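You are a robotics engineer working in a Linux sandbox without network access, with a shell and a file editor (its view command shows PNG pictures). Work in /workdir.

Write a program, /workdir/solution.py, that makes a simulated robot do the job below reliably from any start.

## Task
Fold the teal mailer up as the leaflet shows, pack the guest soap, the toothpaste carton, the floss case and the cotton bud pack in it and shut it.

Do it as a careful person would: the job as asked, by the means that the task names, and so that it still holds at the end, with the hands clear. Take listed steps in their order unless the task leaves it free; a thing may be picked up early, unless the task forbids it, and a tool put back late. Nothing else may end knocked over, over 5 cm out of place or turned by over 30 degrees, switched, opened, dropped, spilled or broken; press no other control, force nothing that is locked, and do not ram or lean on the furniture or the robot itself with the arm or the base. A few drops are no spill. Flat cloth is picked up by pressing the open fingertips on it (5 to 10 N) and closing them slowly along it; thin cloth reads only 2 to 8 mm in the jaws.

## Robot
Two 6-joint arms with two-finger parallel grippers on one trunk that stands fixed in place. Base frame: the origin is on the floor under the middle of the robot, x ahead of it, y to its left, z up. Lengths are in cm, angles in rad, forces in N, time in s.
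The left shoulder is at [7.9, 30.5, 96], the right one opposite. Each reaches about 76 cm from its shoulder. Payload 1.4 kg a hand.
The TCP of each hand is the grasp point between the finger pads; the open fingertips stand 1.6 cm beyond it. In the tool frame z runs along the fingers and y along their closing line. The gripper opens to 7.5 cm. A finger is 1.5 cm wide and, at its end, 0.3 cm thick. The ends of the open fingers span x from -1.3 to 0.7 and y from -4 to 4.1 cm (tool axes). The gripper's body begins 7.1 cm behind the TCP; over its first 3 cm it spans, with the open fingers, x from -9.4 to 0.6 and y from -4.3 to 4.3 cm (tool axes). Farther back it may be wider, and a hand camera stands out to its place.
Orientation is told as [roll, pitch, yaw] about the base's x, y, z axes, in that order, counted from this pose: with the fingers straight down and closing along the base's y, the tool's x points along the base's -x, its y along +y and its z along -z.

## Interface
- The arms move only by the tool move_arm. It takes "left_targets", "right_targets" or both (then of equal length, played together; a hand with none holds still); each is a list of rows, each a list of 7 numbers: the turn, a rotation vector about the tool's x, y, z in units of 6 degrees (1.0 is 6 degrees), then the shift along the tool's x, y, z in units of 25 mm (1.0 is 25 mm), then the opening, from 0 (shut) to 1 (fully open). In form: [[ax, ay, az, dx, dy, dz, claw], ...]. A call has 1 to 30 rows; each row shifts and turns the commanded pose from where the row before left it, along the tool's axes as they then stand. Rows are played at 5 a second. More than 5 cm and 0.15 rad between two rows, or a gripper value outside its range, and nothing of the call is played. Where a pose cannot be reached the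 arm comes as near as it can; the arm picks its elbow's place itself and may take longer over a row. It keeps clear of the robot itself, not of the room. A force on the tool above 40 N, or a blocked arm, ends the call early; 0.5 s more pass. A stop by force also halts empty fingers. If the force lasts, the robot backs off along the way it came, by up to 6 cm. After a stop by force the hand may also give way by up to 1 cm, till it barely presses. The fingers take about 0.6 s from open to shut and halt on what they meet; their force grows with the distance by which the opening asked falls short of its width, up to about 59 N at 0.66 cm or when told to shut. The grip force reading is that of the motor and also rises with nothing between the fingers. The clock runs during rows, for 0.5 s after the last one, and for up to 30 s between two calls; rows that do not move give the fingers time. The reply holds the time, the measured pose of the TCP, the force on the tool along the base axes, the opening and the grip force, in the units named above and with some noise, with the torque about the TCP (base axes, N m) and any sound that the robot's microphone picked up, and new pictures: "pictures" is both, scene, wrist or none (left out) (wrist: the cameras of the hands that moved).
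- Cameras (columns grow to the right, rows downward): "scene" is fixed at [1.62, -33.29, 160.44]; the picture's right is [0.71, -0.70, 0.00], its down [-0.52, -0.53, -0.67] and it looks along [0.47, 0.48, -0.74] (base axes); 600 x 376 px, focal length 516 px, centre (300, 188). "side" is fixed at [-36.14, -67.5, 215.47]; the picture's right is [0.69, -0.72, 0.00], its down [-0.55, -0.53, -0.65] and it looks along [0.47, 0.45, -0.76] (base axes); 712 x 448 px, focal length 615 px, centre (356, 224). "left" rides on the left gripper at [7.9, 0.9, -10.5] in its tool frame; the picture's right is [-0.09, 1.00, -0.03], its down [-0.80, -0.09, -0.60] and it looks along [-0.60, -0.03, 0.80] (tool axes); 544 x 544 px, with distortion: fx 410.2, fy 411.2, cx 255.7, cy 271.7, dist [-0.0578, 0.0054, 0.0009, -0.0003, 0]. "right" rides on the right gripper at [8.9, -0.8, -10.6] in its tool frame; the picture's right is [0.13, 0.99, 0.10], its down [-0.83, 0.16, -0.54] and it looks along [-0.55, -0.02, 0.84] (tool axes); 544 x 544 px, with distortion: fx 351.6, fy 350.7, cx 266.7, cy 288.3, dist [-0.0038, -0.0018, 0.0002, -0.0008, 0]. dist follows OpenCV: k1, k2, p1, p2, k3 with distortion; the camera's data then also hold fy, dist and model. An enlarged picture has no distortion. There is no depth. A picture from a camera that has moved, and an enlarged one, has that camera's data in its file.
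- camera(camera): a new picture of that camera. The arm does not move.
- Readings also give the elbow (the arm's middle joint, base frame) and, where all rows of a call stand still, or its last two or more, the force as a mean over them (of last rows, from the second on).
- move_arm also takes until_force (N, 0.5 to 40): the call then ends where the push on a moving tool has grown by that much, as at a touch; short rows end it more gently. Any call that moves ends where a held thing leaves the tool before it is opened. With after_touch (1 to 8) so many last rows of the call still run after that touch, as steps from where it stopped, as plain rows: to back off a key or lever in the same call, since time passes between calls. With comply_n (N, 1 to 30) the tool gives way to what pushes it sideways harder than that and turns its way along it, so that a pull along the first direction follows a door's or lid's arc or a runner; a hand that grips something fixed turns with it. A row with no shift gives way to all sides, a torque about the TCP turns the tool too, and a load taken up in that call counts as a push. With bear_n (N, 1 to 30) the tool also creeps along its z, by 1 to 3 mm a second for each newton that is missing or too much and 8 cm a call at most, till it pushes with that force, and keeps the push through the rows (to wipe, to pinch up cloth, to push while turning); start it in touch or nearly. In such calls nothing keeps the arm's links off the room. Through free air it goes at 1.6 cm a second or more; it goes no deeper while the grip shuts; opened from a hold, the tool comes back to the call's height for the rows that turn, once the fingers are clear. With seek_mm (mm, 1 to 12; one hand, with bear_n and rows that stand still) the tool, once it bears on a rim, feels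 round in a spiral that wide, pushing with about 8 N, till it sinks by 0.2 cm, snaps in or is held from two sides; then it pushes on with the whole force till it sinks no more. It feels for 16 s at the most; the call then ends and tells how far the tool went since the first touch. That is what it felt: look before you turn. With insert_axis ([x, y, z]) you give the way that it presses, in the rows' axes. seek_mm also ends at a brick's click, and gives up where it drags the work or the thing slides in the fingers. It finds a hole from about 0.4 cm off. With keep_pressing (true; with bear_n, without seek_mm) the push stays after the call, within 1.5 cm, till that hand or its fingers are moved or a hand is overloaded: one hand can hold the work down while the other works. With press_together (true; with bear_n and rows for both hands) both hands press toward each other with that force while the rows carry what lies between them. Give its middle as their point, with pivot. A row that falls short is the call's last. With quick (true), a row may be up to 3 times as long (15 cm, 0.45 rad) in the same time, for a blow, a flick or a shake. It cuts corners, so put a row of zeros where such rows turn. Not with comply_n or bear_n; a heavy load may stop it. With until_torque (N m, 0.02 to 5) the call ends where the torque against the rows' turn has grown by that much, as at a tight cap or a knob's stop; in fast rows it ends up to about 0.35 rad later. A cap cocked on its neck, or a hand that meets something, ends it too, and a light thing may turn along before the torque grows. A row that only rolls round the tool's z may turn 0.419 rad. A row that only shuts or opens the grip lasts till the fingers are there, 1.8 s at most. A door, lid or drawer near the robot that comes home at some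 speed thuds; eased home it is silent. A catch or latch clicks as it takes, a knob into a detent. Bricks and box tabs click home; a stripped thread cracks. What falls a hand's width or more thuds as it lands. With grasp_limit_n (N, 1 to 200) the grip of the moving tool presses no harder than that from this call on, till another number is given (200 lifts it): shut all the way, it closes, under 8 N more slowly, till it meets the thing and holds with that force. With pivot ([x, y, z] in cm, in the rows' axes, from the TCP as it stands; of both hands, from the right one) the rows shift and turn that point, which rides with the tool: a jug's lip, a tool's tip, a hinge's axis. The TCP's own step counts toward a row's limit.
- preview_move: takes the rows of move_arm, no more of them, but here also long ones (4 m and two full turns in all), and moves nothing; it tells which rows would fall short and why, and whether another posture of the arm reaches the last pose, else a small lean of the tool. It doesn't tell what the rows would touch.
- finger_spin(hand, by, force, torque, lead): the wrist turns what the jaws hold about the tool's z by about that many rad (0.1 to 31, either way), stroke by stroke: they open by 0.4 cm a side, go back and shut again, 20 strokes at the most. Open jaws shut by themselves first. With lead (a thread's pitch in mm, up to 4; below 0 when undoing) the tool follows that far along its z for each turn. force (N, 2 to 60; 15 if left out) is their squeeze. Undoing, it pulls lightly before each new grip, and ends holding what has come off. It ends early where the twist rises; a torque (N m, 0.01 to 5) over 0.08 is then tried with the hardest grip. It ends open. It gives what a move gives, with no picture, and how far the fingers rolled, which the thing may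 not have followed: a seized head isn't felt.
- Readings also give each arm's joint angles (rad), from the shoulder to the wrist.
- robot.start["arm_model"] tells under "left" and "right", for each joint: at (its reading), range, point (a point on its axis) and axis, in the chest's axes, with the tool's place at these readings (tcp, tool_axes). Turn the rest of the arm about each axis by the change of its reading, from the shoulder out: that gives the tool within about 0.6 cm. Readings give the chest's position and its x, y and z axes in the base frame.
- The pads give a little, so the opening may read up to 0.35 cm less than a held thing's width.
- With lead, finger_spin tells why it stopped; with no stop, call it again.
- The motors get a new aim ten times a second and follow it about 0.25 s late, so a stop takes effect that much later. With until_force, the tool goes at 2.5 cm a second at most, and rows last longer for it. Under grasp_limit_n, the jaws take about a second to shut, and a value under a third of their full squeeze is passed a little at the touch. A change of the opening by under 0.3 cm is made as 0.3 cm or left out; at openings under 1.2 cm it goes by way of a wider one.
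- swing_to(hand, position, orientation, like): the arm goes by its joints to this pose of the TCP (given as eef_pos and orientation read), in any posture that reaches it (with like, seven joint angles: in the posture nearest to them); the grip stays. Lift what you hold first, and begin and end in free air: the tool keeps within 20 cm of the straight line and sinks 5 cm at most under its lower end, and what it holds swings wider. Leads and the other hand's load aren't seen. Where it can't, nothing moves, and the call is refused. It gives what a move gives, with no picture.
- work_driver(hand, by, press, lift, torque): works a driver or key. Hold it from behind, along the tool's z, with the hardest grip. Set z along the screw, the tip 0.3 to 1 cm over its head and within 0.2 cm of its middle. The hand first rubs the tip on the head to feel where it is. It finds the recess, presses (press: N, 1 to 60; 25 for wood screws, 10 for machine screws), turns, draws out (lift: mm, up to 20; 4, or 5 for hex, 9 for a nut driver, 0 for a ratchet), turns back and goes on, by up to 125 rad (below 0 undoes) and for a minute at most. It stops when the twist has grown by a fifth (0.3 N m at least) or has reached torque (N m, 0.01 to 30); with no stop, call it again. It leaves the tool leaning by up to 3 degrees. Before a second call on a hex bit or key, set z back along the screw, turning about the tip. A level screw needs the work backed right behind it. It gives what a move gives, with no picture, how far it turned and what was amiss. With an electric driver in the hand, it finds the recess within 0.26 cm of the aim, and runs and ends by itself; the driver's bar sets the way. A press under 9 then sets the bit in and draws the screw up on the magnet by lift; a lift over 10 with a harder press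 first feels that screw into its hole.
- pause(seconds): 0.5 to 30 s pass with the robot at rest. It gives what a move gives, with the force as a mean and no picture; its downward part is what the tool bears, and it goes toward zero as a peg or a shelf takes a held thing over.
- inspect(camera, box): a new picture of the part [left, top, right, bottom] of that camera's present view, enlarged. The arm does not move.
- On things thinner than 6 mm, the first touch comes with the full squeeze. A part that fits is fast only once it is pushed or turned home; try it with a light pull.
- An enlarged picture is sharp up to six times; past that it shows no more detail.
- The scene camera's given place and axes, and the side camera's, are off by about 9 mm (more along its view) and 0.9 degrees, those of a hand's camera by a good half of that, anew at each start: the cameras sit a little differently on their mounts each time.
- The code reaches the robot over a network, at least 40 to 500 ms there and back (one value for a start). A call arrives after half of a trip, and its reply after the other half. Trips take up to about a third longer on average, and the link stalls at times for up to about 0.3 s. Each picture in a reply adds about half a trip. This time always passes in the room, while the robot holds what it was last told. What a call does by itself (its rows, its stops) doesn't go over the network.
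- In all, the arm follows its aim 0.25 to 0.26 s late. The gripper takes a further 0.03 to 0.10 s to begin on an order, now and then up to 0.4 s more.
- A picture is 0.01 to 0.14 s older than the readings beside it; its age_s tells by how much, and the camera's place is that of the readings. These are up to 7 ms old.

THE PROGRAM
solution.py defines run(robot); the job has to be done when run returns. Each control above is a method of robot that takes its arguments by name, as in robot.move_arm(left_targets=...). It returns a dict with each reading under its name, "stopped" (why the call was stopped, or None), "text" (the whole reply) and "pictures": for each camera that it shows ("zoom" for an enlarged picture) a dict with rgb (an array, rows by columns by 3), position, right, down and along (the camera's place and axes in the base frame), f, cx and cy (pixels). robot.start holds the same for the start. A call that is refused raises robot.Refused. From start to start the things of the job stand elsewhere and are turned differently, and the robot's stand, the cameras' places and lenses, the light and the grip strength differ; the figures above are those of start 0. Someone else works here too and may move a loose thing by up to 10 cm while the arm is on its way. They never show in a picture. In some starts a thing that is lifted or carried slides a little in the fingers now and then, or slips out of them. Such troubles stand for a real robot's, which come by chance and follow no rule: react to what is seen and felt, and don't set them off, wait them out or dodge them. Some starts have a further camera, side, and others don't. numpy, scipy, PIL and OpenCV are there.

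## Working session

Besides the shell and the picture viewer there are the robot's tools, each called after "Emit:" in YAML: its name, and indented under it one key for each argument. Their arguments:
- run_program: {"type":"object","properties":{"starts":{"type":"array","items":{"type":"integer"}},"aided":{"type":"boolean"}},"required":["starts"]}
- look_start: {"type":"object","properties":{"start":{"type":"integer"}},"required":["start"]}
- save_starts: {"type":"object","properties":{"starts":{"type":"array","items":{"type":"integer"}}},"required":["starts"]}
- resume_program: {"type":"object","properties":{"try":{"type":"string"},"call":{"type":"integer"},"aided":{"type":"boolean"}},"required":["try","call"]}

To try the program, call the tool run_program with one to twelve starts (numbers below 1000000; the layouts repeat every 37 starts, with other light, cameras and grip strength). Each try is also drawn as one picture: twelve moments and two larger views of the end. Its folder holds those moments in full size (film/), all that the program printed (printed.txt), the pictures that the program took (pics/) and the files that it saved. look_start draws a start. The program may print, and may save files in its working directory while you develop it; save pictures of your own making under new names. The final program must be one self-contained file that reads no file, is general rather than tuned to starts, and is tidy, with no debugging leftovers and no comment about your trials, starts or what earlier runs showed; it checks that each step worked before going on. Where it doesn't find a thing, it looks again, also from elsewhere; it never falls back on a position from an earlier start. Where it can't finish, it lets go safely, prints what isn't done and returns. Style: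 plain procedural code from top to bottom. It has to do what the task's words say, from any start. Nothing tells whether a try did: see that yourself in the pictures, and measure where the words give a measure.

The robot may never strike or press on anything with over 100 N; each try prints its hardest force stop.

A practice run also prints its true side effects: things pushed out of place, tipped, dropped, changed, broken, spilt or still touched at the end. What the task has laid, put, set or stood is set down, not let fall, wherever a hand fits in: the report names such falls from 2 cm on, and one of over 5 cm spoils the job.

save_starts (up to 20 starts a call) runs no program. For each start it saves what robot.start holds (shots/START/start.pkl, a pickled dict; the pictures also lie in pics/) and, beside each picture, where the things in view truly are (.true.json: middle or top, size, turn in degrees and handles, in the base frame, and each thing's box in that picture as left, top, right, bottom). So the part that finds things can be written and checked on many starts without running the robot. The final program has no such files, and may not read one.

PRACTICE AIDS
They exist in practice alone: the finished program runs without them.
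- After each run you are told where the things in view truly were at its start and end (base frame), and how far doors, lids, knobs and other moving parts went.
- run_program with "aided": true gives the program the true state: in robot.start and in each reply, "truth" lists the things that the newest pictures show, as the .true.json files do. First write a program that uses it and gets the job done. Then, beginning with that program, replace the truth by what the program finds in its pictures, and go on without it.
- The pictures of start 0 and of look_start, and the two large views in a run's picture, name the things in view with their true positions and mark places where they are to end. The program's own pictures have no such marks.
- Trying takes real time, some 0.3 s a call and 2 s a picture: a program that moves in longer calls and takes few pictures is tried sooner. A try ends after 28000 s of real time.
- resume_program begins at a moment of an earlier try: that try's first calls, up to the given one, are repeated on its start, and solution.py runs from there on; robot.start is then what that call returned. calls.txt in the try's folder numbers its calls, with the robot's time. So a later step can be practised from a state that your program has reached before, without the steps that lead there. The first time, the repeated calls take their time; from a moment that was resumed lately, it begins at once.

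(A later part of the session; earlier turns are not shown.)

Emit:
run_program:
  starts: [44,45,47,49,55,74,75,78,79,83,85,90]
  aided: true

```text
start 44: the program ran to its end; ended at 1456 s after 719 calls; force stops 0; side effects: none; picture: runs/087_start44/film.png
truly, at the start (base frame, cm): teal mailer middle [53.6, 22.6, 74.5], turned 102.0 degrees; guest soap middle [31.4, 46.7, 75.3], turned 175.0 degrees; teal mailer inside top [53.2, 22.5, 74.6], turned 102.0 degrees; toothpaste carton middle [42.5, 53.1, 75.3], turned 51.0 degrees; floss case middle [45.2, -21.1, 75.2], turned 87.0 degrees; cotton bud pack middle [58.1, -30.1, 75.2], turned 29.0 degrees; teal mailer right lid wing middle [33.8, 30.3, 74.5], turned to 0.0 degrees (shut 90.0, open 0.0); teal mailer right back ear middle [42.4, 33.2, 74.5], turned to 0.0 degrees (shut 90.0, open 0.0); teal mailer lid middle [36.2, 19.1, 74.5], turned to -0.0 degrees (shut 90.0, open 0.0); teal mailer tuck flap middle [28.0, 17.4, 74.5], turned to -0.0 degrees (shut 90.0, open 0.0); teal mailer back wall middle [44.8, 20.8, 74.5], turned to -0.0 degrees (shut 90.0, open 0.0); teal mailer right outer wall middle [50.9, 35.7, 74.5], turned to -0.0 degrees (shut 90.0, open 0.0); teal mailer right wall top middle [50.3, 39.1, 74.5], turned to 0.0 degrees (shut 90.0, open 0.0); teal mailer right inner wall middle [49.6, 42.3, 74.5], turned to 0.0 degrees (shut 90.0, open 0.0); teal mailer left lid wing middle [38.4, 7.8, 74.5], turned to 0.0 degrees (shut 90.0, open 0.0); teal mailer left back ear middle [47.5, 8.5, 74.5], turned to 0.0 degrees (shut 90.0, open 0.0)
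truly, at the end (base frame, cm): teal mailer middle [41.2, -0.6, 74.5], turned -90.0 degrees; guest soap middle [44.0, 3.5, 75.6], turned 90.0 degrees; teal mailer inside top [41.6, -0.6, 74.6], turned -90.0 degrees; toothpaste carton middle [39.3, 2.5, 75.6], turned -89.0 degrees; floss case middle [38.8, -5.7, 75.5], turned 179.0 degrees; cotton bud pack middle [44.4, -4.3, 75.5], turned 90.0 degrees
truly, parts that move: teal mailer right lid wing turns from 90 (shut) to 0 (open) degrees: 0 at the start, 0 to 172 on the way, 94.7 at the end; teal mailer right back ear turns from 90 (shut) to 0 (open) degrees: 0 at the start, -27.9 to 172 on the way, 89.5 at the end; teal mailer lid turns from 90 (shut) to 0 (open) degrees: -0 at the start, -40.2 to 91.4 on the way, 91.3 at the end; teal mailer tuck flap turns from 90 (shut) to 0 (open) degrees: -0 at the start, -0 to 133.5 on the way, 88.2 at the end; teal mailer back wall turns from 90 (shut) to 0 (open) degrees: -0 at the start, -0 to 146.8 on the way, 91.3 at the end; teal mailer right outer wall turns from 90 (shut) to 0 (open) degrees: -0 at the start, -0 to 90.4 on the way, 89.6 at the end; teal mailer right wall top turns from 90 (shut) to 0 (open) degrees: 0 at the start, -0.3 to 98.9 on the way, 93.4 at the end; teal mailer right inner wall turns from 90 (shut) to 0 (open) degrees: 0 at the start, 0 to 110.3 on the way, 85.9 at the end
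The mailer is folded, packed and shut.
calls 719 pics 197 real 1227 retries ['pack the guest soap', 'pack the cotton bud pack']

start 45: the program ran to its end; ended at 1590 s after 742 calls; force stops 0; side effects: none; picture: runs/087_start45/film.png
truly, at the start (base frame, cm): teal mailer middle [49.4, 14.0, 74.4], turned 142.0 degrees; guest soap middle [40.9, -20.2, 75.3], turned -59.0 degrees; teal mailer inside top [49.2, 13.7, 74.6], turned 142.0 degrees; toothpaste carton middle [36.3, 43.4, 75.3], turned -149.0 degrees; floss case middle [45.3, 42.0, 75.1], turned -38.0 degrees; cotton bud pack middle [48.6, -14.8, 75.2], turned -143.0 degrees; teal mailer tuck flap middle [33.2, -6.5, 74.4], turned to -0.0 degrees (shut 90.0, open 0.0); teal mailer lid middle [38.4, 0.1, 74.4], turned to -0.0 degrees (shut 90.0, open 0.0); teal mailer right lid wing middle [29.4, 7.1, 74.4], turned to 0.0 degrees (shut 90.0, open 0.0); teal mailer left lid wing middle [47.3, -7.1, 74.4], turned to 0.0 degrees (shut 90.0, open 0.0); teal mailer back wall middle [43.9, 7.0, 74.4], turned to -0.0 degrees (shut 90.0, open 0.0); teal mailer right back ear middle [34.1, 14.9, 74.4], turned to 0.0 degrees (shut 90.0, open 0.0); teal mailer left back ear middle [53.8, -0.8, 74.4], turned to 0.0 degrees (shut 90.0, open 0.0); teal mailer right inner wall middle [33.7, 26.5, 74.4], turned to 0.0 degrees (shut 90.0, open 0.0); teal mailer right outer wall middle [38.9, 22.3, 74.4], turned to -0.0 degrees (shut 90.0, open 0.0); teal mailer right front ear middle [45.0, 28.7, 74.4], turned to -0.0 degrees (shut 90.0, open 0.0)
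truly, at the end (base frame, cm): teal mailer middle [42.5, 0.0, 74.4], turned -90.0 degrees; guest soap middle [45.1, 4.0, 75.6], turned 91.0 degrees; teal mailer inside top [42.9, 0.0, 74.6], turned -90.0 degrees; toothpaste carton middle [40.4, 3.0, 75.6], turned 93.0 degrees; floss case middle [40.0, -5.6, 75.4], turned -178.0 degrees; cotton bud pack middle [45.7, -3.6, 75.5], turned -90.0 degrees
truly, parts that move: teal mailer tuck flap turns from 90 (shut) to 0 (open) degrees: -0 at the start, -0 to 135.5 on the way, 88.6 at the end; teal mailer lid turns from 90 (shut) to 0 (open) degrees: -0 at the start, -41.3 to 91.1 on the way, 91 at the end; teal mailer right lid wing turns from 90 (shut) to 0 (open) degrees: 0 at the start, 0 to 172 on the way, 93.6 at the end; teal mailer left lid wing turns from 90 (shut) to 0 (open) degrees: 0 at the start, 0 to 172 on the way, 94 at the end; teal mailer back wall turns from 90 (shut) to 0 (open) degrees: -0 at the start, -0 to 147.2 on the way, 91.2 at the end; teal mailer right back ear turns from 90 (shut) to 0 (open) degrees: 0 at the start, -28.8 to 172 on the way, 89.5 at the end; teal mailer left back ear turns from 90 (shut) to 0 (open) degrees: 0 at the start, -14.1 to 172 on the way, 89.5 at the end; teal mailer right inner wall turns from 90 (shut) to 0 (open) degrees: 0 at the start, 0 to 110.3 on the way, 90.5 at the end
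The mailer is folded, packed and shut.
calls 742 pics 192 real 1372 retries []

start 47: the program ran to its end; ended at 1602 s after 755 calls; force stops 0; side effects: none; picture: runs/087_start47/film.png
truly, at the start (base frame, cm): teal mailer middle [46.2, 5.8, 75.0], turned -115.0 degrees; guest soap middle [65.4, 37.4, 75.8], turned 102.0 degrees; teal mailer inside top [46.6, 5.6, 75.1], turned -115.0 degrees; toothpaste carton middle [57.7, -21.8, 75.8], turned 95.0 degrees; floss case middle [70.6, -29.8, 75.7], turned 63.0 degrees; cotton bud pack middle [48.1, 37.0, 75.7], turned -121.0 degrees; teal mailer front wall middle [38.2, 9.6, 75.0], turned to 0.0 degrees (shut 90.0, open 0.0); teal mailer left front ear middle [43.6, 20.9, 75.0], turned to -0.0 degrees (shut 90.0, open 0.0); teal mailer right front ear middle [32.9, -1.9, 75.0], turned to -0.0 degrees (shut 90.0, open 0.0); teal mailer left outer wall middle [52.0, 17.9, 75.0], turned to -0.0 degrees (shut 90.0, open 0.0); teal mailer right outer wall middle [40.5, -6.4, 75.0], turned to -0.0 degrees (shut 90.0, open 0.0); teal mailer left wall top middle [53.4, 20.9, 75.0], turned to 0.0 degrees (shut 90.0, open 0.0); teal mailer right wall top middle [39.1, -9.4, 75.0], turned to 0.0 degrees (shut 90.0, open 0.0); teal mailer back wall middle [54.3, 1.9, 75.0], turned to -0.0 degrees (shut 90.0, open 0.0); teal mailer left inner wall middle [54.8, 23.9, 75.0], turned to 0.0 degrees (shut 90.0, open 0.0); teal mailer right inner wall middle [37.6, -12.4, 75.0], turned to 0.0 degrees (shut 90.0, open 0.0)
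truly, at the end (base frame, cm): teal mailer middle [40.8, -0.4, 75.0], turned -90.0 degrees; guest soap middle [43.7, 4.0, 76.1], turned 90.0 degrees; teal mailer inside top [41.2, -0.4, 75.1], turned -90.0 degrees; toothpaste carton middle [38.8, 2.7, 76.1], turned -93.0 degrees; floss case middle [38.4, -5.2, 76.0], turned -176.0 degrees; cotton bud pack middle [44.0, -4.1, 76.0], turned 89.0 degrees
truly, parts that move: teal mailer front wall turns from 90 (shut) to 0 (open) degrees: 0 at the start, 0 to 146.7 on the way, 89.3 at the end; teal mailer left front ear turns from 90 (shut) to 0 (open) degrees: -0 at the start, -27.9 to 169.7 on the way, 89.5 at the end; teal mailer right front ear turns from 90 (shut) to 0 (open) degrees: -0 at the start, -27.9 to 171.9 on the way, 89.5 at the end; teal mailer left outer wall turns from 90 (shut) to 0 (open) degrees: -0 at the start, -0 to 90.4 on the way, 89.5 at the end; teal mailer right outer wall turns from 90 (shut) to 0 (open) degrees: -0 at the start, -0 to 90.5 on the way, 89.6 at the end; teal mailer left wall top turns from 90 (shut) to 0 (open) degrees: 0 at the start, -0.5 to 98.2 on the way, 89.4 at the end; teal mailer right wall top turns from 90 (shut) to 0 (open) degrees: 0 at the start, -0.3 to 99 on the way, 91.1 at the end; teal mailer back wall turns from 90 (shut) to 0 (open) degrees: -0 at the start, -0 to 146.8 on the way, 91.3 at the end
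The mailer is folded, packed and shut.
calls 755 pics 200 real 1315 retries ['set the guest soap aside', 'pack the floss case', 'pack the floss case', 'pack the floss case']

start 49: the program ran to its end; ended at 1613 s after 700 calls; force stops 0; side effects: none; picture: runs/087_start49/film.png
truly, at the start (base frame, cm): teal mailer middle [43.4, -0.2, 73.6], turned -156.0 degrees; guest soap middle [31.8, -34.0, 74.5], turned 145.0 degrees; teal mailer inside top [43.6, -0.6, 73.8], turned -156.0 degrees; toothpaste carton middle [44.9, 27.2, 74.5], turned 177.0 degrees; floss case middle [40.2, -30.4, 74.3], turned -172.0 degrees; cotton bud pack middle [28.5, 38.1, 74.4], turned 172.0 degrees; teal mailer right back ear middle [35.4, -13.3, 73.6], turned to 0.0 degrees (shut 90.0, open 0.0); teal mailer right lid wing middle [40.1, -21.1, 73.6], turned to 0.0 degrees (shut 90.0, open 0.0); teal mailer right wall top middle [28.0, -6.9, 73.6], turned to 0.0 degrees (shut 90.0, open 0.0); teal mailer right outer wall middle [31.1, -5.6, 73.6], turned to -0.0 degrees (shut 90.0, open 0.0); teal mailer right inner wall middle [25.0, -8.3, 73.6], turned to 0.0 degrees (shut 90.0, open 0.0); teal mailer lid middle [50.5, -16.4, 73.6], turned to -0.0 degrees (shut 90.0, open 0.0); teal mailer back wall middle [47.0, -8.4, 73.6], turned to -0.0 degrees (shut 90.0, open 0.0); teal mailer tuck flap middle [53.9, -24.2, 73.6], turned to -0.0 degrees (shut 90.0, open 0.0); teal mailer right front ear middle [28.3, 2.8, 73.6], turned to -0.0 degrees (shut 90.0, open 0.0); teal mailer front wall middle [39.8, 8.0, 73.6], turned to 0.0 degrees (shut 90.0, open 0.0)
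truly, at the end (base frame, cm): teal mailer middle [40.8, -0.1, 73.6], turned -89.0 degrees; guest soap middle [43.2, 3.8, 74.8], turned -89.0 degrees; teal mailer inside top [41.2, -0.1, 73.8], turned -89.0 degrees; toothpaste carton middle [38.6, 2.6, 74.8], turned 91.0 degrees; floss case middle [38.7, -5.5, 74.6], turned -88.0 degrees; cotton bud pack middle [43.9, -3.6, 74.7], turned 92.0 degrees
truly, parts that move: teal mailer right back ear turns from 90 (shut) to 0 (open) degrees: 0 at the start, -27.9 to 172 on the way, 89.5 at the end; teal mailer right lid wing turns from 90 (shut) to 0 (open) degrees: 0 at the start, 0 to 172 on the way, 95.2 at the end; teal mailer right wall top turns from 90 (shut) to 0 (open) degrees: 0 at the start, 0 to 98.8 on the way, 89.8 at the end; teal mailer right outer wall turns from 90 (shut) to 0 (open) degrees: -0 at the start, -0 to 90.5 on the way, 89.5 at the end; teal mailer right inner wall turns from 90 (shut) to 0 (open) degrees: 0 at the start, 0 to 107.7 on the way, 89.5 at the end; teal mailer lid turns from 90 (shut) to 0 (open) degrees: -0 at the start, -39 to 91.5 on the way, 91.4 at the end; teal mailer back wall turns from 90 (shut) to 0 (open) degrees: -0 at the start, -0 to 146.7 on the way, 90.8 at the end; teal mailer tuck flap turns from 90 (shut) to 0 (open) degrees: -0 at the start, -0 to 131 on the way, 88.1 at the end
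The mailer is folded, packed and shut.
calls 700 pics 187 real 1335 retries []

start 55: the program ran to its end; ended at 1520 s after 683 calls; force stops 0; side effects: none; picture: runs/087_start55/film.png
truly, at the start (base frame, cm): teal mailer middle [43.5, 0.5, 74.0], turned 145.0 degrees; guest soap middle [24.3, -39.2, 74.9], turned -38.0 degrees; teal mailer inside top [43.3, 0.2, 74.2], turned 145.0 degrees; toothpaste carton middle [40.9, 20.9, 74.9], turned -6.0 degrees; floss case middle [33.1, -50.1, 74.7], turned -22.0 degrees; cotton bud pack middle [54.2, 30.3, 74.8], turned -28.0 degrees; teal mailer left lid wing middle [42.7, -20.7, 74.0], turned to 0.0 degrees (shut 90.0, open 0.0); teal mailer tuck flap middle [28.5, -20.9, 74.0], turned to -0.0 degrees (shut 90.0, open 0.0); teal mailer lid middle [33.4, -14.0, 74.0], turned to -0.0 degrees (shut 90.0, open 0.0); teal mailer left back ear middle [48.8, -14.0, 74.0], turned to 0.0 degrees (shut 90.0, open 0.0); teal mailer back wall middle [38.4, -6.8, 74.0], turned to -0.0 degrees (shut 90.0, open 0.0); teal mailer right lid wing middle [23.9, -7.5, 74.0], turned to 0.0 degrees (shut 90.0, open 0.0); teal mailer left outer wall middle [54.5, -7.2, 74.0], turned to -0.0 degrees (shut 90.0, open 0.0); teal mailer left wall top middle [57.3, -9.1, 74.0], turned to 0.0 degrees (shut 90.0, open 0.0); teal mailer left inner wall middle [60.0, -11.0, 74.0], turned to 0.0 degrees (shut 90.0, open 0.0); teal mailer right back ear middle [28.2, 0.5, 74.0], turned to 0.0 degrees (shut 90.0, open 0.0)
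truly, at the end (base frame, cm): teal mailer middle [40.8, -0.3, 74.0], turned -90.0 degrees; guest soap middle [43.9, 4.1, 75.2], turned 91.0 degrees; teal mailer inside top [41.2, -0.3, 74.2], turned -90.0 degrees; toothpaste carton middle [39.1, 2.3, 75.2], turned -90.0 degrees; floss case middle [38.6, -5.4, 75.0], turned 93.0 degrees; cotton bud pack middle [43.9, -4.4, 75.1], turned -90.0 degrees
truly, parts that move: teal mailer left lid wing turns from 90 (shut) to 0 (open) degrees: 0 at the start, 0 to 172 on the way, 94.7 at the end; teal mailer tuck flap turns from 90 (shut) to 0 (open) degrees: -0 at the start, -0 to 130.4 on the way, 88.1 at the end; teal mailer lid turns from 90 (shut) to 0 (open) degrees: -0 at the start, -39.3 to 91.5 on the way, 91.4 at the end; teal mailer left back ear turns from 90 (shut) to 0 (open) degrees: 0 at the start, -13.6 to 172 on the way, 89.6 at the end; teal mailer back wall turns from 90 (shut) to 0 (open) degrees: -0 at the start, -0 to 146.9 on the way, 90.8 at the end; teal mailer right lid wing turns from 90 (shut) to 0 (open) degrees: 0 at the start, 0 to 172 on the way, 94.5 at the end; teal mailer left outer wall turns from 90 (shut) to 0 (open) degrees: -0 at the start, -0 to 90.5 on the way, 89.6 at the end; teal mailer left wall top turns from 90 (shut) to 0 (open) degrees: 0 at the start, -0.3 to 98.8 on the way, 89.4 at the end
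The mailer is folded, packed and shut.
calls 683 pics 184 real 1281 retries []

start 74: the program ran to its end; ended at 1665 s after 732 calls; force stops 0; side effects: none; picture: runs/087_start74/film.png
truly, at the start (base frame, cm): teal mailer middle [40.7, 19.9, 73.9], turned -97.0 degrees; guest soap middle [54.3, 47.6, 74.7], turned -84.0 degrees; teal mailer inside top [41.1, 19.8, 74.0], turned -97.0 degrees; toothpaste carton middle [69.0, 0.3, 74.7], turned -58.0 degrees; floss case middle [41.3, 50.4, 74.6], turned -47.0 degrees; cotton bud pack middle [51.7, -20.3, 74.6], turned 56.0 degrees; teal mailer left front ear middle [33.4, 33.4, 73.9], turned to -0.0 degrees (shut 90.0, open 0.0); teal mailer front wall middle [31.8, 20.9, 73.9], turned to 0.0 degrees (shut 90.0, open 0.0); teal mailer left outer wall middle [42.3, 33.2, 73.9], turned to -0.0 degrees (shut 90.0, open 0.0); teal mailer left wall top middle [42.6, 36.5, 73.9], turned to 0.0 degrees (shut 90.0, open 0.0); teal mailer left inner wall middle [43.0, 39.9, 73.9], turned to 0.0 degrees (shut 90.0, open 0.0); teal mailer left back ear middle [50.9, 31.4, 73.9], turned to 0.0 degrees (shut 90.0, open 0.0); teal mailer back wall middle [49.6, 18.8, 73.9], turned to -0.0 degrees (shut 90.0, open 0.0); teal mailer right front ear middle [30.5, 8.4, 73.9], turned to -0.0 degrees (shut 90.0, open 0.0); teal mailer right outer wall middle [39.1, 6.6, 73.9], turned to -0.0 degrees (shut 90.0, open 0.0); teal mailer left lid wing middle [59.7, 29.2, 73.9], turned to 0.0 degrees (shut 90.0, open 0.0)
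truly, at the end (base frame, cm): teal mailer middle [41.6, -0.3, 73.9], turned -90.0 degrees; guest soap middle [44.2, 4.1, 75.0], turned 91.0 degrees; teal mailer inside top [42.0, -0.2, 74.0], turned -90.0 degrees; toothpaste carton middle [39.5, 2.7, 75.0], turned -88.0 degrees; floss case middle [38.8, -6.0, 74.9], turned -178.0 degrees; cotton bud pack middle [44.6, -4.1, 74.9], turned 90.0 degrees
truly, parts that move: teal mailer left front ear turns from 90 (shut) to 0 (open) degrees: -0 at the start, -27.7 to 171.9 on the way, 89.7 at the end; teal mailer front wall turns from 90 (shut) to 0 (open) degrees: 0 at the start, 0 to 146.2 on the way, 89.3 at the end; teal mailer left outer wall turns from 90 (shut) to 0 (open) degrees: -0 at the start, -0 to 90.4 on the way, 89.6 at the end; teal mailer left wall top turns from 90 (shut) to 0 (open) degrees: 0 at the start, 0 to 98.7 on the way, 89.9 at the end; teal mailer left inner wall turns from 90 (shut) to 0 (open) degrees: 0 at the start, 0 to 107.9 on the way, 89.5 at the end; teal mailer left back ear turns from 90 (shut) to 0 (open) degrees: 0 at the start, -13.6 to 172 on the way, 89.7 at the end; teal mailer back wall turns from 90 (shut) to 0 (open) degrees: -0 at the start, -0 to 146.9 on the way, 91.1 at the end; teal mailer right front ear turns from 90 (shut) to 0 (open) degrees: -0 at the start, -27.7 to 172 on the way, 89.5 at the end
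The mailer is folded, packed and shut.
calls 732 pics 190 real 1368 retries ['set the toothpaste carton aside', 'fold the right back ear']

start 75: the program ran to its end; ended at 1538 s after 720 calls; force stops 1, the hardest at 40 N; side effects: none; picture: runs/087_start75/film.png
truly, at the start (base frame, cm): teal mailer middle [41.0, 2.6, 73.8], turned 106.0 degrees; guest soap middle [32.4, 30.6, 74.7], turned -125.0 degrees; teal mailer inside top [40.6, 2.5, 74.0], turned 106.0 degrees; toothpaste carton middle [33.4, -33.6, 74.7], turned -135.0 degrees; floss case middle [56.9, -26.4, 74.5], turned 49.0 degrees; cotton bud pack middle [34.5, 47.4, 74.6], turned 163.0 degrees; teal mailer right wall top middle [36.5, 18.8, 73.8], turned to 0.0 degrees (shut 90.0, open 0.0); teal mailer right inner wall middle [35.6, 22.0, 73.8], turned to 0.0 degrees (shut 90.0, open 0.0); teal mailer right outer wall middle [37.4, 15.6, 73.8], turned to -0.0 degrees (shut 90.0, open 0.0); teal mailer right back ear middle [29.1, 12.4, 73.8], turned to 0.0 degrees (shut 90.0, open 0.0); teal mailer right front ear middle [46.1, 17.2, 73.8], turned to -0.0 degrees (shut 90.0, open 0.0); teal mailer left lid wing middle [26.9, -13.2, 73.8], turned to 0.0 degrees (shut 90.0, open 0.0); teal mailer lid middle [23.9, -2.1, 73.8], turned to -0.0 degrees (shut 90.0, open 0.0); teal mailer right lid wing middle [20.7, 8.9, 73.8], turned to 0.0 degrees (shut 90.0, open 0.0); teal mailer back wall middle [32.3, 0.2, 73.8], turned to -0.0 degrees (shut 90.0, open 0.0); teal mailer left back ear middle [35.9, -11.9, 73.8], turned to 0.0 degrees (shut 90.0, open 0.0)
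truly, at the end (base frame, cm): teal mailer middle [41.3, 0.2, 73.8], turned -90.0 degrees; guest soap middle [43.9, 4.7, 75.0], turned 92.0 degrees; teal mailer inside top [41.7, 0.2, 74.0], turned -90.0 degrees; toothpaste carton middle [39.0, 3.3, 75.0], turned -90.0 degrees; floss case middle [38.9, -4.6, 74.8], turned -177.0 degrees; cotton bud pack middle [44.3, -3.5, 74.9], turned 90.0 degrees
truly, parts that move: teal mailer right wall top turns from 90 (shut) to 0 (open) degrees: 0 at the start, 0 to 99.2 on the way, 89.4 at the end; teal mailer right inner wall turns from 90 (shut) to 0 (open) degrees: 0 at the start, 0 to 108.8 on the way, 89.9 at the end; teal mailer right outer wall turns from 90 (shut) to 0 (open) degrees: -0 at the start, -0 to 90.4 on the way, 89.5 at the end; teal mailer right back ear turns from 90 (shut) to 0 (open) degrees: 0 at the start, -22.6 to 168.8 on the way, 89.5 at the end; teal mailer right front ear turns from 90 (shut) to 0 (open) degrees: -0 at the start, -22.8 to 172 on the way, 89.5 at the end; teal mailer left lid wing turns from 90 (shut) to 0 (open) degrees: 0 at the start, -0.9 to 172 on the way, 92.9 at the end; teal mailer lid turns from 90 (shut) to 0 (open) degrees: -0 at the start, -36.5 to 91.2 on the way, 91.2 at the end; teal mailer right lid wing turns from 90 (shut) to 0 (open) degrees: 0 at the start, 0 to 172 on the way, 94.5 at the end
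The mailer is folded, packed and shut.
calls 720 pics 149 real 1334 retries ['fold the left front ear', 'fold the left wing', 'fold the left wing']

start 78: the program ran to its end; ended at 935 s after 450 calls; force stops 0; side effects: none; picture: runs/087_start78/film.png
truly, at the start (base frame, cm): teal mailer middle [42.2, 13.3, 75.0], turned -91.0 degrees; guest soap middle [52.5, 41.4, 75.9], turned -129.0 degrees; teal mailer inside top [42.6, 13.3, 75.2], turned -91.0 degrees; toothpaste carton middle [29.4, 35.4, 75.9], turned 96.0 degrees; floss case middle [65.0, -5.2, 75.7], turned -96.0 degrees; cotton bud pack middle [51.6, -16.7, 75.8], turned 21.0 degrees; teal mailer left front ear middle [33.5, 26.0, 75.0], turned to -0.0 degrees (shut 90.0, open 0.0); teal mailer front wall middle [33.3, 13.4, 75.0], turned to 0.0 degrees (shut 90.0, open 0.0); teal mailer left outer wall middle [42.4, 26.7, 75.0], turned to -0.0 degrees (shut 90.0, open 0.0); teal mailer left wall top middle [42.4, 30.0, 75.0], turned to 0.0 degrees (shut 90.0, open 0.0); teal mailer left inner wall middle [42.4, 33.4, 75.0], turned to 0.0 degrees (shut 90.0, open 0.0); teal mailer left back ear middle [51.2, 25.8, 75.0], turned to 0.0 degrees (shut 90.0, open 0.0); teal mailer back wall middle [51.2, 13.2, 75.0], turned to -0.0 degrees (shut 90.0, open 0.0); teal mailer right front ear middle [33.3, 0.7, 75.0], turned to -0.0 degrees (shut 90.0, open 0.0); teal mailer right outer wall middle [42.1, -0.1, 75.0], turned to -0.0 degrees (shut 90.0, open 0.0); teal mailer left lid wing middle [60.2, 24.5, 75.0], turned to 0.0 degrees (shut 90.0, open 0.0)
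truly, at the end (base frame, cm): teal mailer middle [40.7, -0.4, 75.0], turned -87.0 degrees; guest soap middle [52.5, 41.4, 75.9], turned -129.0 degrees; teal mailer inside top [41.1, -0.4, 75.2], turned -87.0 degrees; toothpaste carton middle [37.0, 42.2, 75.9], turned 0.0 degrees; floss case middle [52.6, -40.9, 75.7], turned -89.0 degrees; cotton bud pack middle [40.9, -41.0, 75.8], turned 0.0 degrees; teal mailer left inner wall middle [39.8, 19.7, 75.0], turned to -0.0 degrees (shut 90.0, open 0.0)
truly, parts that move: teal mailer left front ear turns from 90 (shut) to 0 (open) degrees: -0 at the start, -29.4 to 171.9 on the way, 100.9 at the end; teal mailer front wall turns from 90 (shut) to 0 (open) degrees: 0 at the start, 0 to 147.3 on the way, 81.2 at the end; teal mailer left outer wall turns from 90 (shut) to 0 (open) degrees: -0 at the start, -0 to -0 on the way, 0 at the end; teal mailer left wall top turns from 90 (shut) to 0 (open) degrees: 0 at the start, 0 to 0 on the way, -0 at the end; teal mailer left inner wall turns from 90 (shut) to 0 (open) degrees: 0 at the start, 0 to 0 on the way, -0 at the end; teal mailer left back ear turns from 90 (shut) to 0 (open) degrees: 0 at the start, -33.3 to 172 on the way, 93.1 at the end; teal mailer back wall turns from 90 (shut) to 0 (open) degrees: -0 at the start, -0 to 148.1 on the way, 65.5 at the end; teal mailer right front ear turns from 90 (shut) to 0 (open) degrees: -0 at the start, -29.4 to 172 on the way, 88.2 at the end
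Not finished: could not fold the left front ear: it does not come right. The steps after that are not done either.
calls 450 pics 120 real 726 retries ['fold the left front ear', 'fold the left front ear', 'fold the left front ear']

start 79: the program ran to its end; ended at 1458 s after 734 calls; force stops 0; side effects: none; picture: runs/087_start79/film.png
truly, at the start (base frame, cm): teal mailer middle [47.9, 13.7, 73.8], turned -173.0 degrees; guest soap middle [43.8, 33.0, 74.6], turned -107.0 degrees; teal mailer inside top [48.0, 13.3, 73.9], turned -173.0 degrees; toothpaste carton middle [36.7, 49.1, 74.6], turned -56.0 degrees; floss case middle [31.4, -7.9, 74.5], turned 111.0 degrees; cotton bud pack middle [65.1, -17.0, 74.5], turned 30.0 degrees; teal mailer right back ear middle [36.5, 3.4, 73.8], turned to 0.0 degrees (shut 90.0, open 0.0); teal mailer right inner wall middle [28.0, 11.2, 73.8], turned to 0.0 degrees (shut 90.0, open 0.0); teal mailer right lid wing middle [38.8, -5.4, 73.8], turned to 0.0 degrees (shut 90.0, open 0.0); teal mailer right wall top middle [31.3, 11.6, 73.8], turned to -0.0 degrees (shut 90.0, open 0.0); teal mailer right outer wall middle [34.6, 12.0, 73.8], turned to -0.0 degrees (shut 90.0, open 0.0); teal mailer right front ear middle [34.3, 20.9, 73.8], turned to -0.0 degrees (shut 90.0, open 0.0); teal mailer back wall middle [49.1, 4.8, 73.8], turned to -0.0 degrees (shut 90.0, open 0.0); teal mailer lid middle [50.2, -3.9, 73.8], turned to -0.0 degrees (shut 90.0, open 0.0); teal mailer front wall middle [46.8, 22.6, 73.8], turned to 0.0 degrees (shut 90.0, open 0.0); teal mailer tuck flap middle [51.2, -12.3, 73.8], turned to -0.0 degrees (shut 90.0, open 0.0)
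truly, at the end (base frame, cm): teal mailer middle [40.0, 0.0, 73.8], turned -90.0 degrees; guest soap middle [42.5, 4.5, 74.9], turned 94.0 degrees; teal mailer inside top [40.4, 0.0, 73.9], turned -90.0 degrees; toothpaste carton middle [37.8, 2.6, 74.9], turned -89.0 degrees; floss case middle [36.9, -5.1, 74.8], turned -180.0 degrees; cotton bud pack middle [42.9, -4.0, 74.8], turned 87.0 degrees
truly, parts that move: teal mailer right back ear turns from 90 (shut) to 0 (open) degrees: 0 at the start, -23.7 to 170.2 on the way, 89.5 at the end; teal mailer right inner wall turns from 90 (shut) to 0 (open) degrees: 0 at the start, 0 to 110.5 on the way, 90.5 at the end; teal mailer right lid wing turns from 90 (shut) to 0 (open) degrees: 0 at the start, -0.2 to 172 on the way, 93.7 at the end; teal mailer right wall top turns from 90 (shut) to 0 (open) degrees: -0 at the start, -0.2 to 99.2 on the way, 88.8 at the end; teal mailer right outer wall turns from 90 (shut) to 0 (open) degrees: -0 at the start, -0 to 90.4 on the way, 89.5 at the end; teal mailer right front ear turns from 90 (shut) to 0 (open) degrees: -0 at the start, -39.2 to 172 on the way, 89.5 at the end; teal mailer back wall turns from 90 (shut) to 0 (open) degrees: -0 at the start, -0 to 144.8 on the way, 90.8 at the end; teal mailer lid turns from 90 (shut) to 0 (open) degrees: -0 at the start, -36.9 to 91.5 on the way, 91.4 at the end
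The mailer is folded, packed and shut.
calls 734 pics 190 real 1272 retries ['fold the right wing']

start 83: the program ran to its end; ended at 1441 s after 734 calls; force stops 0; side effects: none; picture: runs/087_start83/film.png
truly, at the start (base frame, cm): teal mailer middle [53.1, 9.4, 73.9], turned 48.0 degrees; guest soap middle [69.4, -10.3, 74.7], turned -122.0 degrees; teal mailer inside top [52.8, 9.7, 74.0], turned 48.0 degrees; toothpaste carton middle [67.1, 38.7, 74.7], turned 122.0 degrees; floss case middle [52.6, 40.7, 74.6], turned -77.0 degrees; cotton bud pack middle [39.8, -18.3, 74.6], turned -139.0 degrees; teal mailer left inner wall middle [39.8, -5.6, 73.9], turned to 0.0 degrees (shut 90.0, open 0.0); teal mailer left back ear middle [38.1, 5.8, 73.9], turned to 0.0 degrees (shut 90.0, open 0.0); teal mailer left wall top middle [42.0, -3.1, 73.9], turned to 0.0 degrees (shut 90.0, open 0.0); teal mailer left lid wing middle [32.2, 12.7, 73.9], turned to 0.0 degrees (shut 90.0, open 0.0); teal mailer left outer wall middle [44.2, -0.6, 73.9], turned to -0.0 degrees (shut 90.0, open 0.0); teal mailer left front ear middle [51.3, -5.9, 73.9], turned to -0.0 degrees (shut 90.0, open 0.0); teal mailer back wall middle [46.4, 15.4, 73.9], turned to -0.0 degrees (shut 90.0, open 0.0); teal mailer lid middle [39.8, 21.2, 73.9], turned to -0.0 degrees (shut 90.0, open 0.0); teal mailer tuck flap middle [33.5, 26.8, 73.9], turned to -0.0 degrees (shut 90.0, open 0.0); teal mailer front wall middle [59.8, 3.5, 73.9], turned to 0.0 degrees (shut 90.0, open 0.0)
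truly, at the end (base frame, cm): teal mailer middle [40.0, 0.0, 73.9], turned -90.0 degrees; guest soap middle [42.5, 4.2, 75.0], turned -90.0 degrees; toothpaste carton middle [37.8, 3.0, 75.0], turned 91.0 degrees; floss case middle [37.1, -6.0, 74.9], turned -179.0 degrees; cotton bud pack middle [42.8, -4.1, 74.9], turned -91.0 degrees
truly, parts that move: teal mailer left inner wall turns from 90 (shut) to 0 (open) degrees: 0 at the start, 0 to 110.9 on the way, 89.3 at the end; teal mailer left back ear turns from 90 (shut) to 0 (open) degrees: 0 at the start, -32.8 to 172 on the way, 89.5 at the end; teal mailer left wall top turns from 90 (shut) to 0 (open) degrees: 0 at the start, 0 to 97.4 on the way, 90 at the end; teal mailer left lid wing turns from 90 (shut) to 0 (open) degrees: 0 at the start, 0 to 172 on the way, 94.7 at the end; teal mailer left outer wall turns from 90 (shut) to 0 (open) degrees: -0 at the start, -0.1 to 90.4 on the way, 89.6 at the end; teal mailer left front ear turns from 90 (shut) to 0 (open) degrees: -0 at the start, -42.3 to 171.9 on the way, 89.6 at the end; teal mailer back wall turns from 90 (shut) to 0 (open) degrees: -0 at the start, -0 to 148 on the way, 91.1 at the end; teal mailer lid turns from 90 (shut) to 0 (open) degrees: -0 at the start, -40.9 to 91.2 on the way, 91.2 at the end
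The mailer is folded, packed and shut.
calls 734 pics 189 real 1190 retries ['set the toothpaste carton aside', 'set the guest soap aside', 'set the guest soap aside']

start 85: the program ran to its end; ended at 1283 s after 547 calls; force stops 1, the hardest at 40 N; side effects: none; picture: runs/087_start85/film.png
truly, at the start (base frame, cm): teal mailer middle [40.8, 15.2, 74.6], turned -96.0 degrees; guest soap middle [52.3, -12.4, 75.4], turned 160.0 degrees; teal mailer inside top [41.2, 15.1, 74.7], turned -96.0 degrees; toothpaste carton middle [52.0, 52.0, 75.4], turned 142.0 degrees; floss case middle [30.3, -14.5, 75.3], turned 41.0 degrees; cotton bud pack middle [31.4, 42.5, 75.3], turned -15.0 degrees; teal mailer right front ear middle [30.6, 3.6, 74.6], turned to -0.0 degrees (shut 90.0, open 0.0); teal mailer right outer wall middle [39.3, 1.9, 74.6], turned to -0.0 degrees (shut 90.0, open 0.0); teal mailer left front ear middle [33.4, 28.7, 74.6], turned to -0.0 degrees (shut 90.0, open 0.0); teal mailer right wall top middle [38.9, -1.5, 74.6], turned to 0.0 degrees (shut 90.0, open 0.0); teal mailer right inner wall middle [38.5, -4.8, 74.6], turned to 0.0 degrees (shut 90.0, open 0.0); teal mailer front wall middle [31.9, 16.2, 74.6], turned to 0.0 degrees (shut 90.0, open 0.0); teal mailer left wall top middle [42.7, 31.9, 74.6], turned to -0.0 degrees (shut 90.0, open 0.0); teal mailer left inner wall middle [43.0, 35.2, 74.6], turned to -0.0 degrees (shut 90.0, open 0.0); teal mailer left outer wall middle [42.3, 28.5, 74.6], turned to -0.0 degrees (shut 90.0, open 0.0); teal mailer right back ear middle [48.1, 1.7, 74.6], turned to -0.0 degrees (shut 90.0, open 0.0)
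truly, at the end (base frame, cm): teal mailer middle [42.6, -3.9, 74.6], turned -94.0 degrees; guest soap middle [52.4, -41.0, 75.4], turned 179.0 degrees; teal mailer inside top [43.0, -3.9, 74.7], turned -94.0 degrees; toothpaste carton middle [52.0, 52.0, 75.4], turned 142.0 degrees; floss case middle [40.7, -40.9, 75.3], turned 1.0 degrees; cotton bud pack middle [31.4, 42.5, 75.3], turned -15.0 degrees; teal mailer right inner wall middle [41.1, -23.9, 74.6], turned to -0.0 degrees (shut 90.0, open 0.0)
truly, parts that move: teal mailer right front ear turns from 90 (shut) to 0 (open) degrees: -0 at the start, -58.2 to 171.9 on the way, 91.3 at the end; teal mailer right outer wall turns from 90 (shut) to 0 (open) degrees: -0 at the start, -0 to 0.7 on the way, 0.1 at the end; teal mailer left front ear turns from 90 (shut) to 0 (open) degrees: -0 at the start, -58.2 to 171.9 on the way, 89.5 at the end; teal mailer right wall top turns from 90 (shut) to 0 (open) degrees: 0 at the start, 0 to 0.1 on the way, 0 at the end; teal mailer right inner wall turns from 90 (shut) to 0 (open) degrees: 0 at the start, 0 to 0 on the way, -0 at the end; teal mailer front wall turns from 90 (shut) to 0 (open) degrees: 0 at the start, 0 to 154.7 on the way, 91.1 at the end; teal mailer left wall top turns from 90 (shut) to 0 (open) degrees: -0 at the start, -6.7 to 77.6 on the way, 15.7 at the end; teal mailer left inner wall turns from 90 (shut) to 0 (open) degrees: -0 at the start, -0 to 126.9 on the way, 74.8 at the end
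Not finished: could not lock the left side: the fingers do not go down beside the wall. The steps after that are not done either.
calls 547 pics 136 real 1019 retries ['lock the left side', 'lock the left side', 'lock the left side']

start 90: the program ran to its end; ended at 1542 s after 713 calls; force stops 0; side effects: none; picture: runs/087_start90/film.png
truly, at the start (base frame, cm): teal mailer middle [40.8, 7.9, 73.8], turned -107.0 degrees; guest soap middle [71.6, -8.0, 74.7], turned -172.0 degrees; teal mailer inside top [41.2, 7.8, 74.0], turned -107.0 degrees; toothpaste carton middle [55.9, 34.5, 74.7], turned 126.0 degrees; floss case middle [45.6, 50.3, 74.5], turned -66.0 degrees; cotton bud pack middle [36.1, -19.7, 74.6], turned -71.0 degrees; teal mailer right front ear middle [28.8, -1.7, 73.8], turned to -0.0 degrees (shut 90.0, open 0.0); teal mailer left front ear middle [36.0, 22.5, 73.8], turned to -0.0 degrees (shut 90.0, open 0.0); teal mailer right outer wall middle [37.0, -5.0, 73.8], turned to -0.0 degrees (shut 90.0, open 0.0); teal mailer right wall top middle [36.0, -8.2, 73.8], turned to 0.0 degrees (shut 90.0, open 0.0); teal mailer right inner wall middle [35.1, -11.4, 73.8], turned to 0.0 degrees (shut 90.0, open 0.0); teal mailer left inner wall middle [46.6, 27.2, 73.8], turned to 0.0 degrees (shut 90.0, open 0.0); teal mailer left wall top middle [45.6, 24.0, 73.8], turned to 0.0 degrees (shut 90.0, open 0.0); teal mailer left outer wall middle [44.6, 20.7, 73.8], turned to -0.0 degrees (shut 90.0, open 0.0); teal mailer front wall middle [32.3, 10.4, 73.8], turned to 0.0 degrees (shut 90.0, open 0.0); teal mailer right back ear middle [45.7, -6.7, 73.8], turned to 0.0 degrees (shut 90.0, open 0.0)
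truly, at the end (base frame, cm): teal mailer middle [42.0, 0.0, 73.8], turned -90.0 degrees; guest soap middle [44.8, 4.3, 75.0], turned -89.0 degrees; teal mailer inside top [42.4, 0.0, 74.0], turned -90.0 degrees; toothpaste carton middle [40.1, 2.8, 75.0], turned 91.0 degrees; floss case middle [39.1, -5.9, 74.8], turned -179.0 degrees; cotton bud pack middle [45.1, -3.9, 74.9], turned 88.0 degrees
truly, parts that move: teal mailer right front ear turns from 90 (shut) to 0 (open) degrees: -0 at the start, -23.4 to 170 on the way, 89.5 at the end; teal mailer left front ear turns from 90 (shut) to 0 (open) degrees: -0 at the start, -23.4 to 168.8 on the way, 89.5 at the end; teal mailer right outer wall turns from 90 (shut) to 0 (open) degrees: -0 at the start, -0 to 90.5 on the way, 89.5 at the end; teal mailer right wall top turns from 90 (shut) to 0 (open) degrees: 0 at the start, 0 to 99 on the way, 88.9 at the end; teal mailer right inner wall turns from 90 (shut) to 0 (open) degrees: 0 at the start, 0 to 110.5 on the way, 90.4 at the end; teal mailer left inner wall turns from 90 (shut) to 0 (open) degrees: 0 at the start, 0 to 110.4 on the way, 90.1 at the end; teal mailer left wall top turns from 90 (shut) to 0 (open) degrees: 0 at the start, -0.2 to 98.5 on the way, 89.2 at the end; teal mailer left outer wall turns from 90 (shut) to 0 (open) degrees: -0 at the start, -0 to 90.4 on the way, 89.5 at the end
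The mailer is folded, packed and shut.
calls 713 pics 187 real 1285 retries ['set the guest soap aside']
```

```bash
cd /workdir && grep survey runs/087_start{78,85,75}/log.txt | cut -c1-200; for s in 78 85; do echo; sed -n '/fold the back wall/,$p' runs/087_start$s/log.txt | sed 's/ at [-0-9.,]* / /' | cut -c1-250; done
```

```text
runs/087_start78/log.txt:   survey[40] [43.53 13.74 74.29] -90.2 -91.0 gauge [ 1.33  0.44 -0.71] views [6, 6] ['scene', 'side']
runs/087_start78/log.txt:   survey[175] [41.83 -8.72 74.37] 0.0 0.0 gauge [ 1.33  0.18 -0.63] views [9, 9] ['scene', 'side']
runs/087_start85/log.txt:   survey[40] [42.01 15.6  74.09] -95.9 -96.0 gauge [ 1.21  0.4  -0.51] views [6, 6] ['scene', 'side']
runs/087_start85/log.txt:   survey[159] [42.33  6.7  74.12] -176.9 -178.0 gauge [ 1.33  0.4  -0.48] views [9, 9] ['scene', 'side']
runs/087_start75/log.txt:   survey[39] [41.28  2.25 73.85] 104.9 106.0 gauge [ 0.28 -0.35  0.05] views [6, 6] ['scene']
runs/087_start75/log.txt:   survey[145] [40.8   5.84 73.91] 176.2 177.0 gauge [ 0.3  -0.36  0.11] views [9, 9] ['scene']

== fold the back wall#1: call 274 t=535.8
   pressed to 151 r 5.4
   look[303-306] lesisc q0.53 moved -0.1,-0.1,0 err 0.2,0.1,0 front=7/9 back=86/85 lid=-20/-20 RbackE=-17 LbackE=-17/-17
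== fold the front wall#1: call 306 t=600.7
   look[313-314] scsi q0.58 moved -0.2,-0.2,-0 err -0.0,-0.1,0 front=7/9
   pressed to 150 r 4.4
   look[337-340] riscsi q0.61 moved 0.2,0.1,0 err 0.2,0.0,0 front=87/88 RfrontE=-14 LfrontE=-14/-14
== turn the mailer#1: call 340 t=671.1
   look[346-347] scsi q0.62 moved -0.3,-0.0,-0 err 0.0,-0.1,-0 
   look[355-358] risisc q0.59 moved 0.3,0.7,1 err 0.2,0.2,1 
== turn the mailer#2: call 358 t=716.8
   look[360-361] scsi q0.59 moved 0.1,-0.2,-0 err 0.1,0.0,1 
   look[370-373] risisc q0.54 moved 0.5,0.7,0 err 0.3,0.0,0 
== fold the right back ear#1: call 373 t=746.9
   look[378-379] sisc q0.56 moved 0.1,-0.2,-0 err 0.1,0.1,-0 
   look[386-387] risi q0.57 moved 0.0,-0.0,-0 err -0.0,0.0,-0 RbackE=90/92
== fold the right front ear#1: call 387 t=784.3
   look[394-395] risi q0.57 moved -0.4,0.6,3 err -0.1,0.1,-0 RfrontE=96/93
== fold the left back ear#1: call 395 t=804.2
   look[402-403] sisc q0.55 moved -0.0,0.0,0 err -0.1,0.1,-0 RfrontE=95/89
   look[410-411] scle q0.53 moved -0.3,0.2,-0 err 0.1,0.4,-0 RfrontE=93/89 LbackE=94/93
== fold the left front ear#1: call 411 t=841.4
   look[418-419] scle q0.49 moved 0.0,-0.1,0 err 0.0,0.4,-0 LfrontE=10/91
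== fold the left front ear#2: call 419 t=861.0
   look[426-427] scle q0.46 moved -0.0,-0.0,0 err 0.0,0.4,-0 LfrontE=10/96
== fold the left front ear#3: call 427 t=879.5
   look[434-435] scle q0.47 moved -0.0,0.0,0 err 0.0,0.4,0 LfrontE=10/99
== fold the left front ear#4: call 435 t=897.9
   look[442-443] scle q0.48 moved 0.0,0.0,0 err 0.0,0.4,0 LfrontE=10/101

== fold the back wall#1: call 255 t=606.5
   pressed to 151 r 5.8
   look[285-288] risisc q0.59 moved -0.0,-0.1,-0 err 0.0,-0.0,0 front=5/6 back=86/86 lid=-21/-21 RbackE=-20/-19 LbackE=-18
== fold the front wall#1: call 288 t=681.4
   look[295-296] sisc q0.62 moved 0.1,-0.0,0 err -0.1,-0.0,0 front=5/6
   pressed to 152 r 4.6
   look[327-330] silesc q0.64 moved -0.2,0.2,-0 err 0.1,-0.0,1 front=92/93 RfrontE=-31/-32 LfrontE=-31
== turn the mailer#1: call 330 t=774.5
   look[336-337] sisc q0.62 moved 0.2,-0.1,-0 err -0.0,0.0,1 
   look[345-348] lescsi q0.62 moved 0.4,0.4,-1 err 0.1,-0.2,1 
== turn the mailer#2: call 348 t=827.4
   look[350-351] sisc q0.62 moved -0.2,-0.3,-0 err -0.1,0.0,1 
   look[360-363] lescsi q0.58 moved -0.1,0.4,-1 err 0.2,-0.2,0 
== fold the right back ear#1: call 363 t=863.2
   look[367-368] scsi q0.60 moved -0.0,-0.1,-0 err -0.1,-0.1,0 
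   look[375-377] risisc q0.56 moved 0.1,0.1,0 err 0.0,-0.2,0 RbackE=92/94
== fold the right front ear#1: call 377 t=897.3
   look[384-386] risisc q0.55 moved -0.3,0.2,1 err -0.0,0.0,1 RfrontE=93/93 RbackE=90/94
== fold the left back ear#1: call 386 t=920.8
   look[393-394] scsi q0.58 moved -0.0,0.0,0 err -0.0,-0.1,1 
   look[401-402] lesc q0.58 moved -0.0,0.1,0 err 0.1,-0.1,1 LbackE=91/94
== fold the left front ear#1: call 402 t=965.2
   look[409-410] scle q0.57 moved -0.2,-0.1,-0 err -0.0,0.1,1 LfrontE=95/94
== lift the left side#1: call 410 t=987.7
   prise 45
   look[429-431] sclesi q0.58 moved 0.0,0.1,0 err 0.1,0.1,1 Linner=12/11
== lock the left side#1: call 431 t=1021.2
   look[439-441] siscle q0.57 moved 0.1,0.1,-0 err 0.1,-0.0,1 back=85/87 RbackE=90/94 Linner=12
   look[449-451] silesc q0.57 moved 0.1,-0.1,0 err 0.0,-0.0,1 front=92/92 RbackE=90/93 Linner=12
   look[480-483] lesisc q0.53 moved 0.2,0.2,0 err 0.2,-0.1,1 Louter=51 Lrim=40 Linner=70
== lock the left side#2: call 483 t=1121.7
  !! 487 stopped in row 14 (right hand): the force on the tool passed its limit N (the readings are from after the stop); the commanded pose is now the measured one []
  FAILED 487 Failed('the fingers do not go down beside the wall') ['roll_side:2075', 'roll_over:2042']
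   look[497-498] sisc q0.52 moved 1.5,-0.2,2 err -0.0,0.0,1 front=91 back=84 lid=-18 flap=67 RfrontE=94 RbackE=95 LfrontE=89 LbackE=80 Louter=50 Lrim=37 Linner=57
== lock the left side#3: call 498 t=1158.2
   look[503-504] scsi q0.54 moved -0.1,0.0,-0 err 0.0,0.1,1 
  FAILED 508 Failed('the fingers do not go down beside the wall') ['roll_side:2075', 'roll_over:2042']
   look[516-517] sisc q0.53 moved 1.0,1.2,-3 err -0.1,0.0,1 front=91 back=86 lid=-18 flap=67 RfrontE=94 RbackE=95 LfrontE=87 LbackE=18 Louter=49 Lrim=36 Linner=54
== lock the left side#4: call 517 t=1211.2
   look[522-523] scsi q0.53 moved 0.0,0.0,0 err -0.0,0.0,1 RbackE=98/93 LfrontE=85/90
  !! 527 stopped in row 8 (left hand): the held thing left the tool; the commanded pose is now the measured one []
  FAILED 528 Failed('the fingers do not go down beside the wall') ['roll_side:2075', 'roll_over:2042']
   look[538-539] sisc q0.49 moved 1.3,0.9,-4 err -0.0,-0.0,0 front=91 back=86 lid=-18 flap=67 RfrontE=91 RbackE=94 LfrontE=87 LbackE=11 Louter=48 Lrim=37 Linner=55
```

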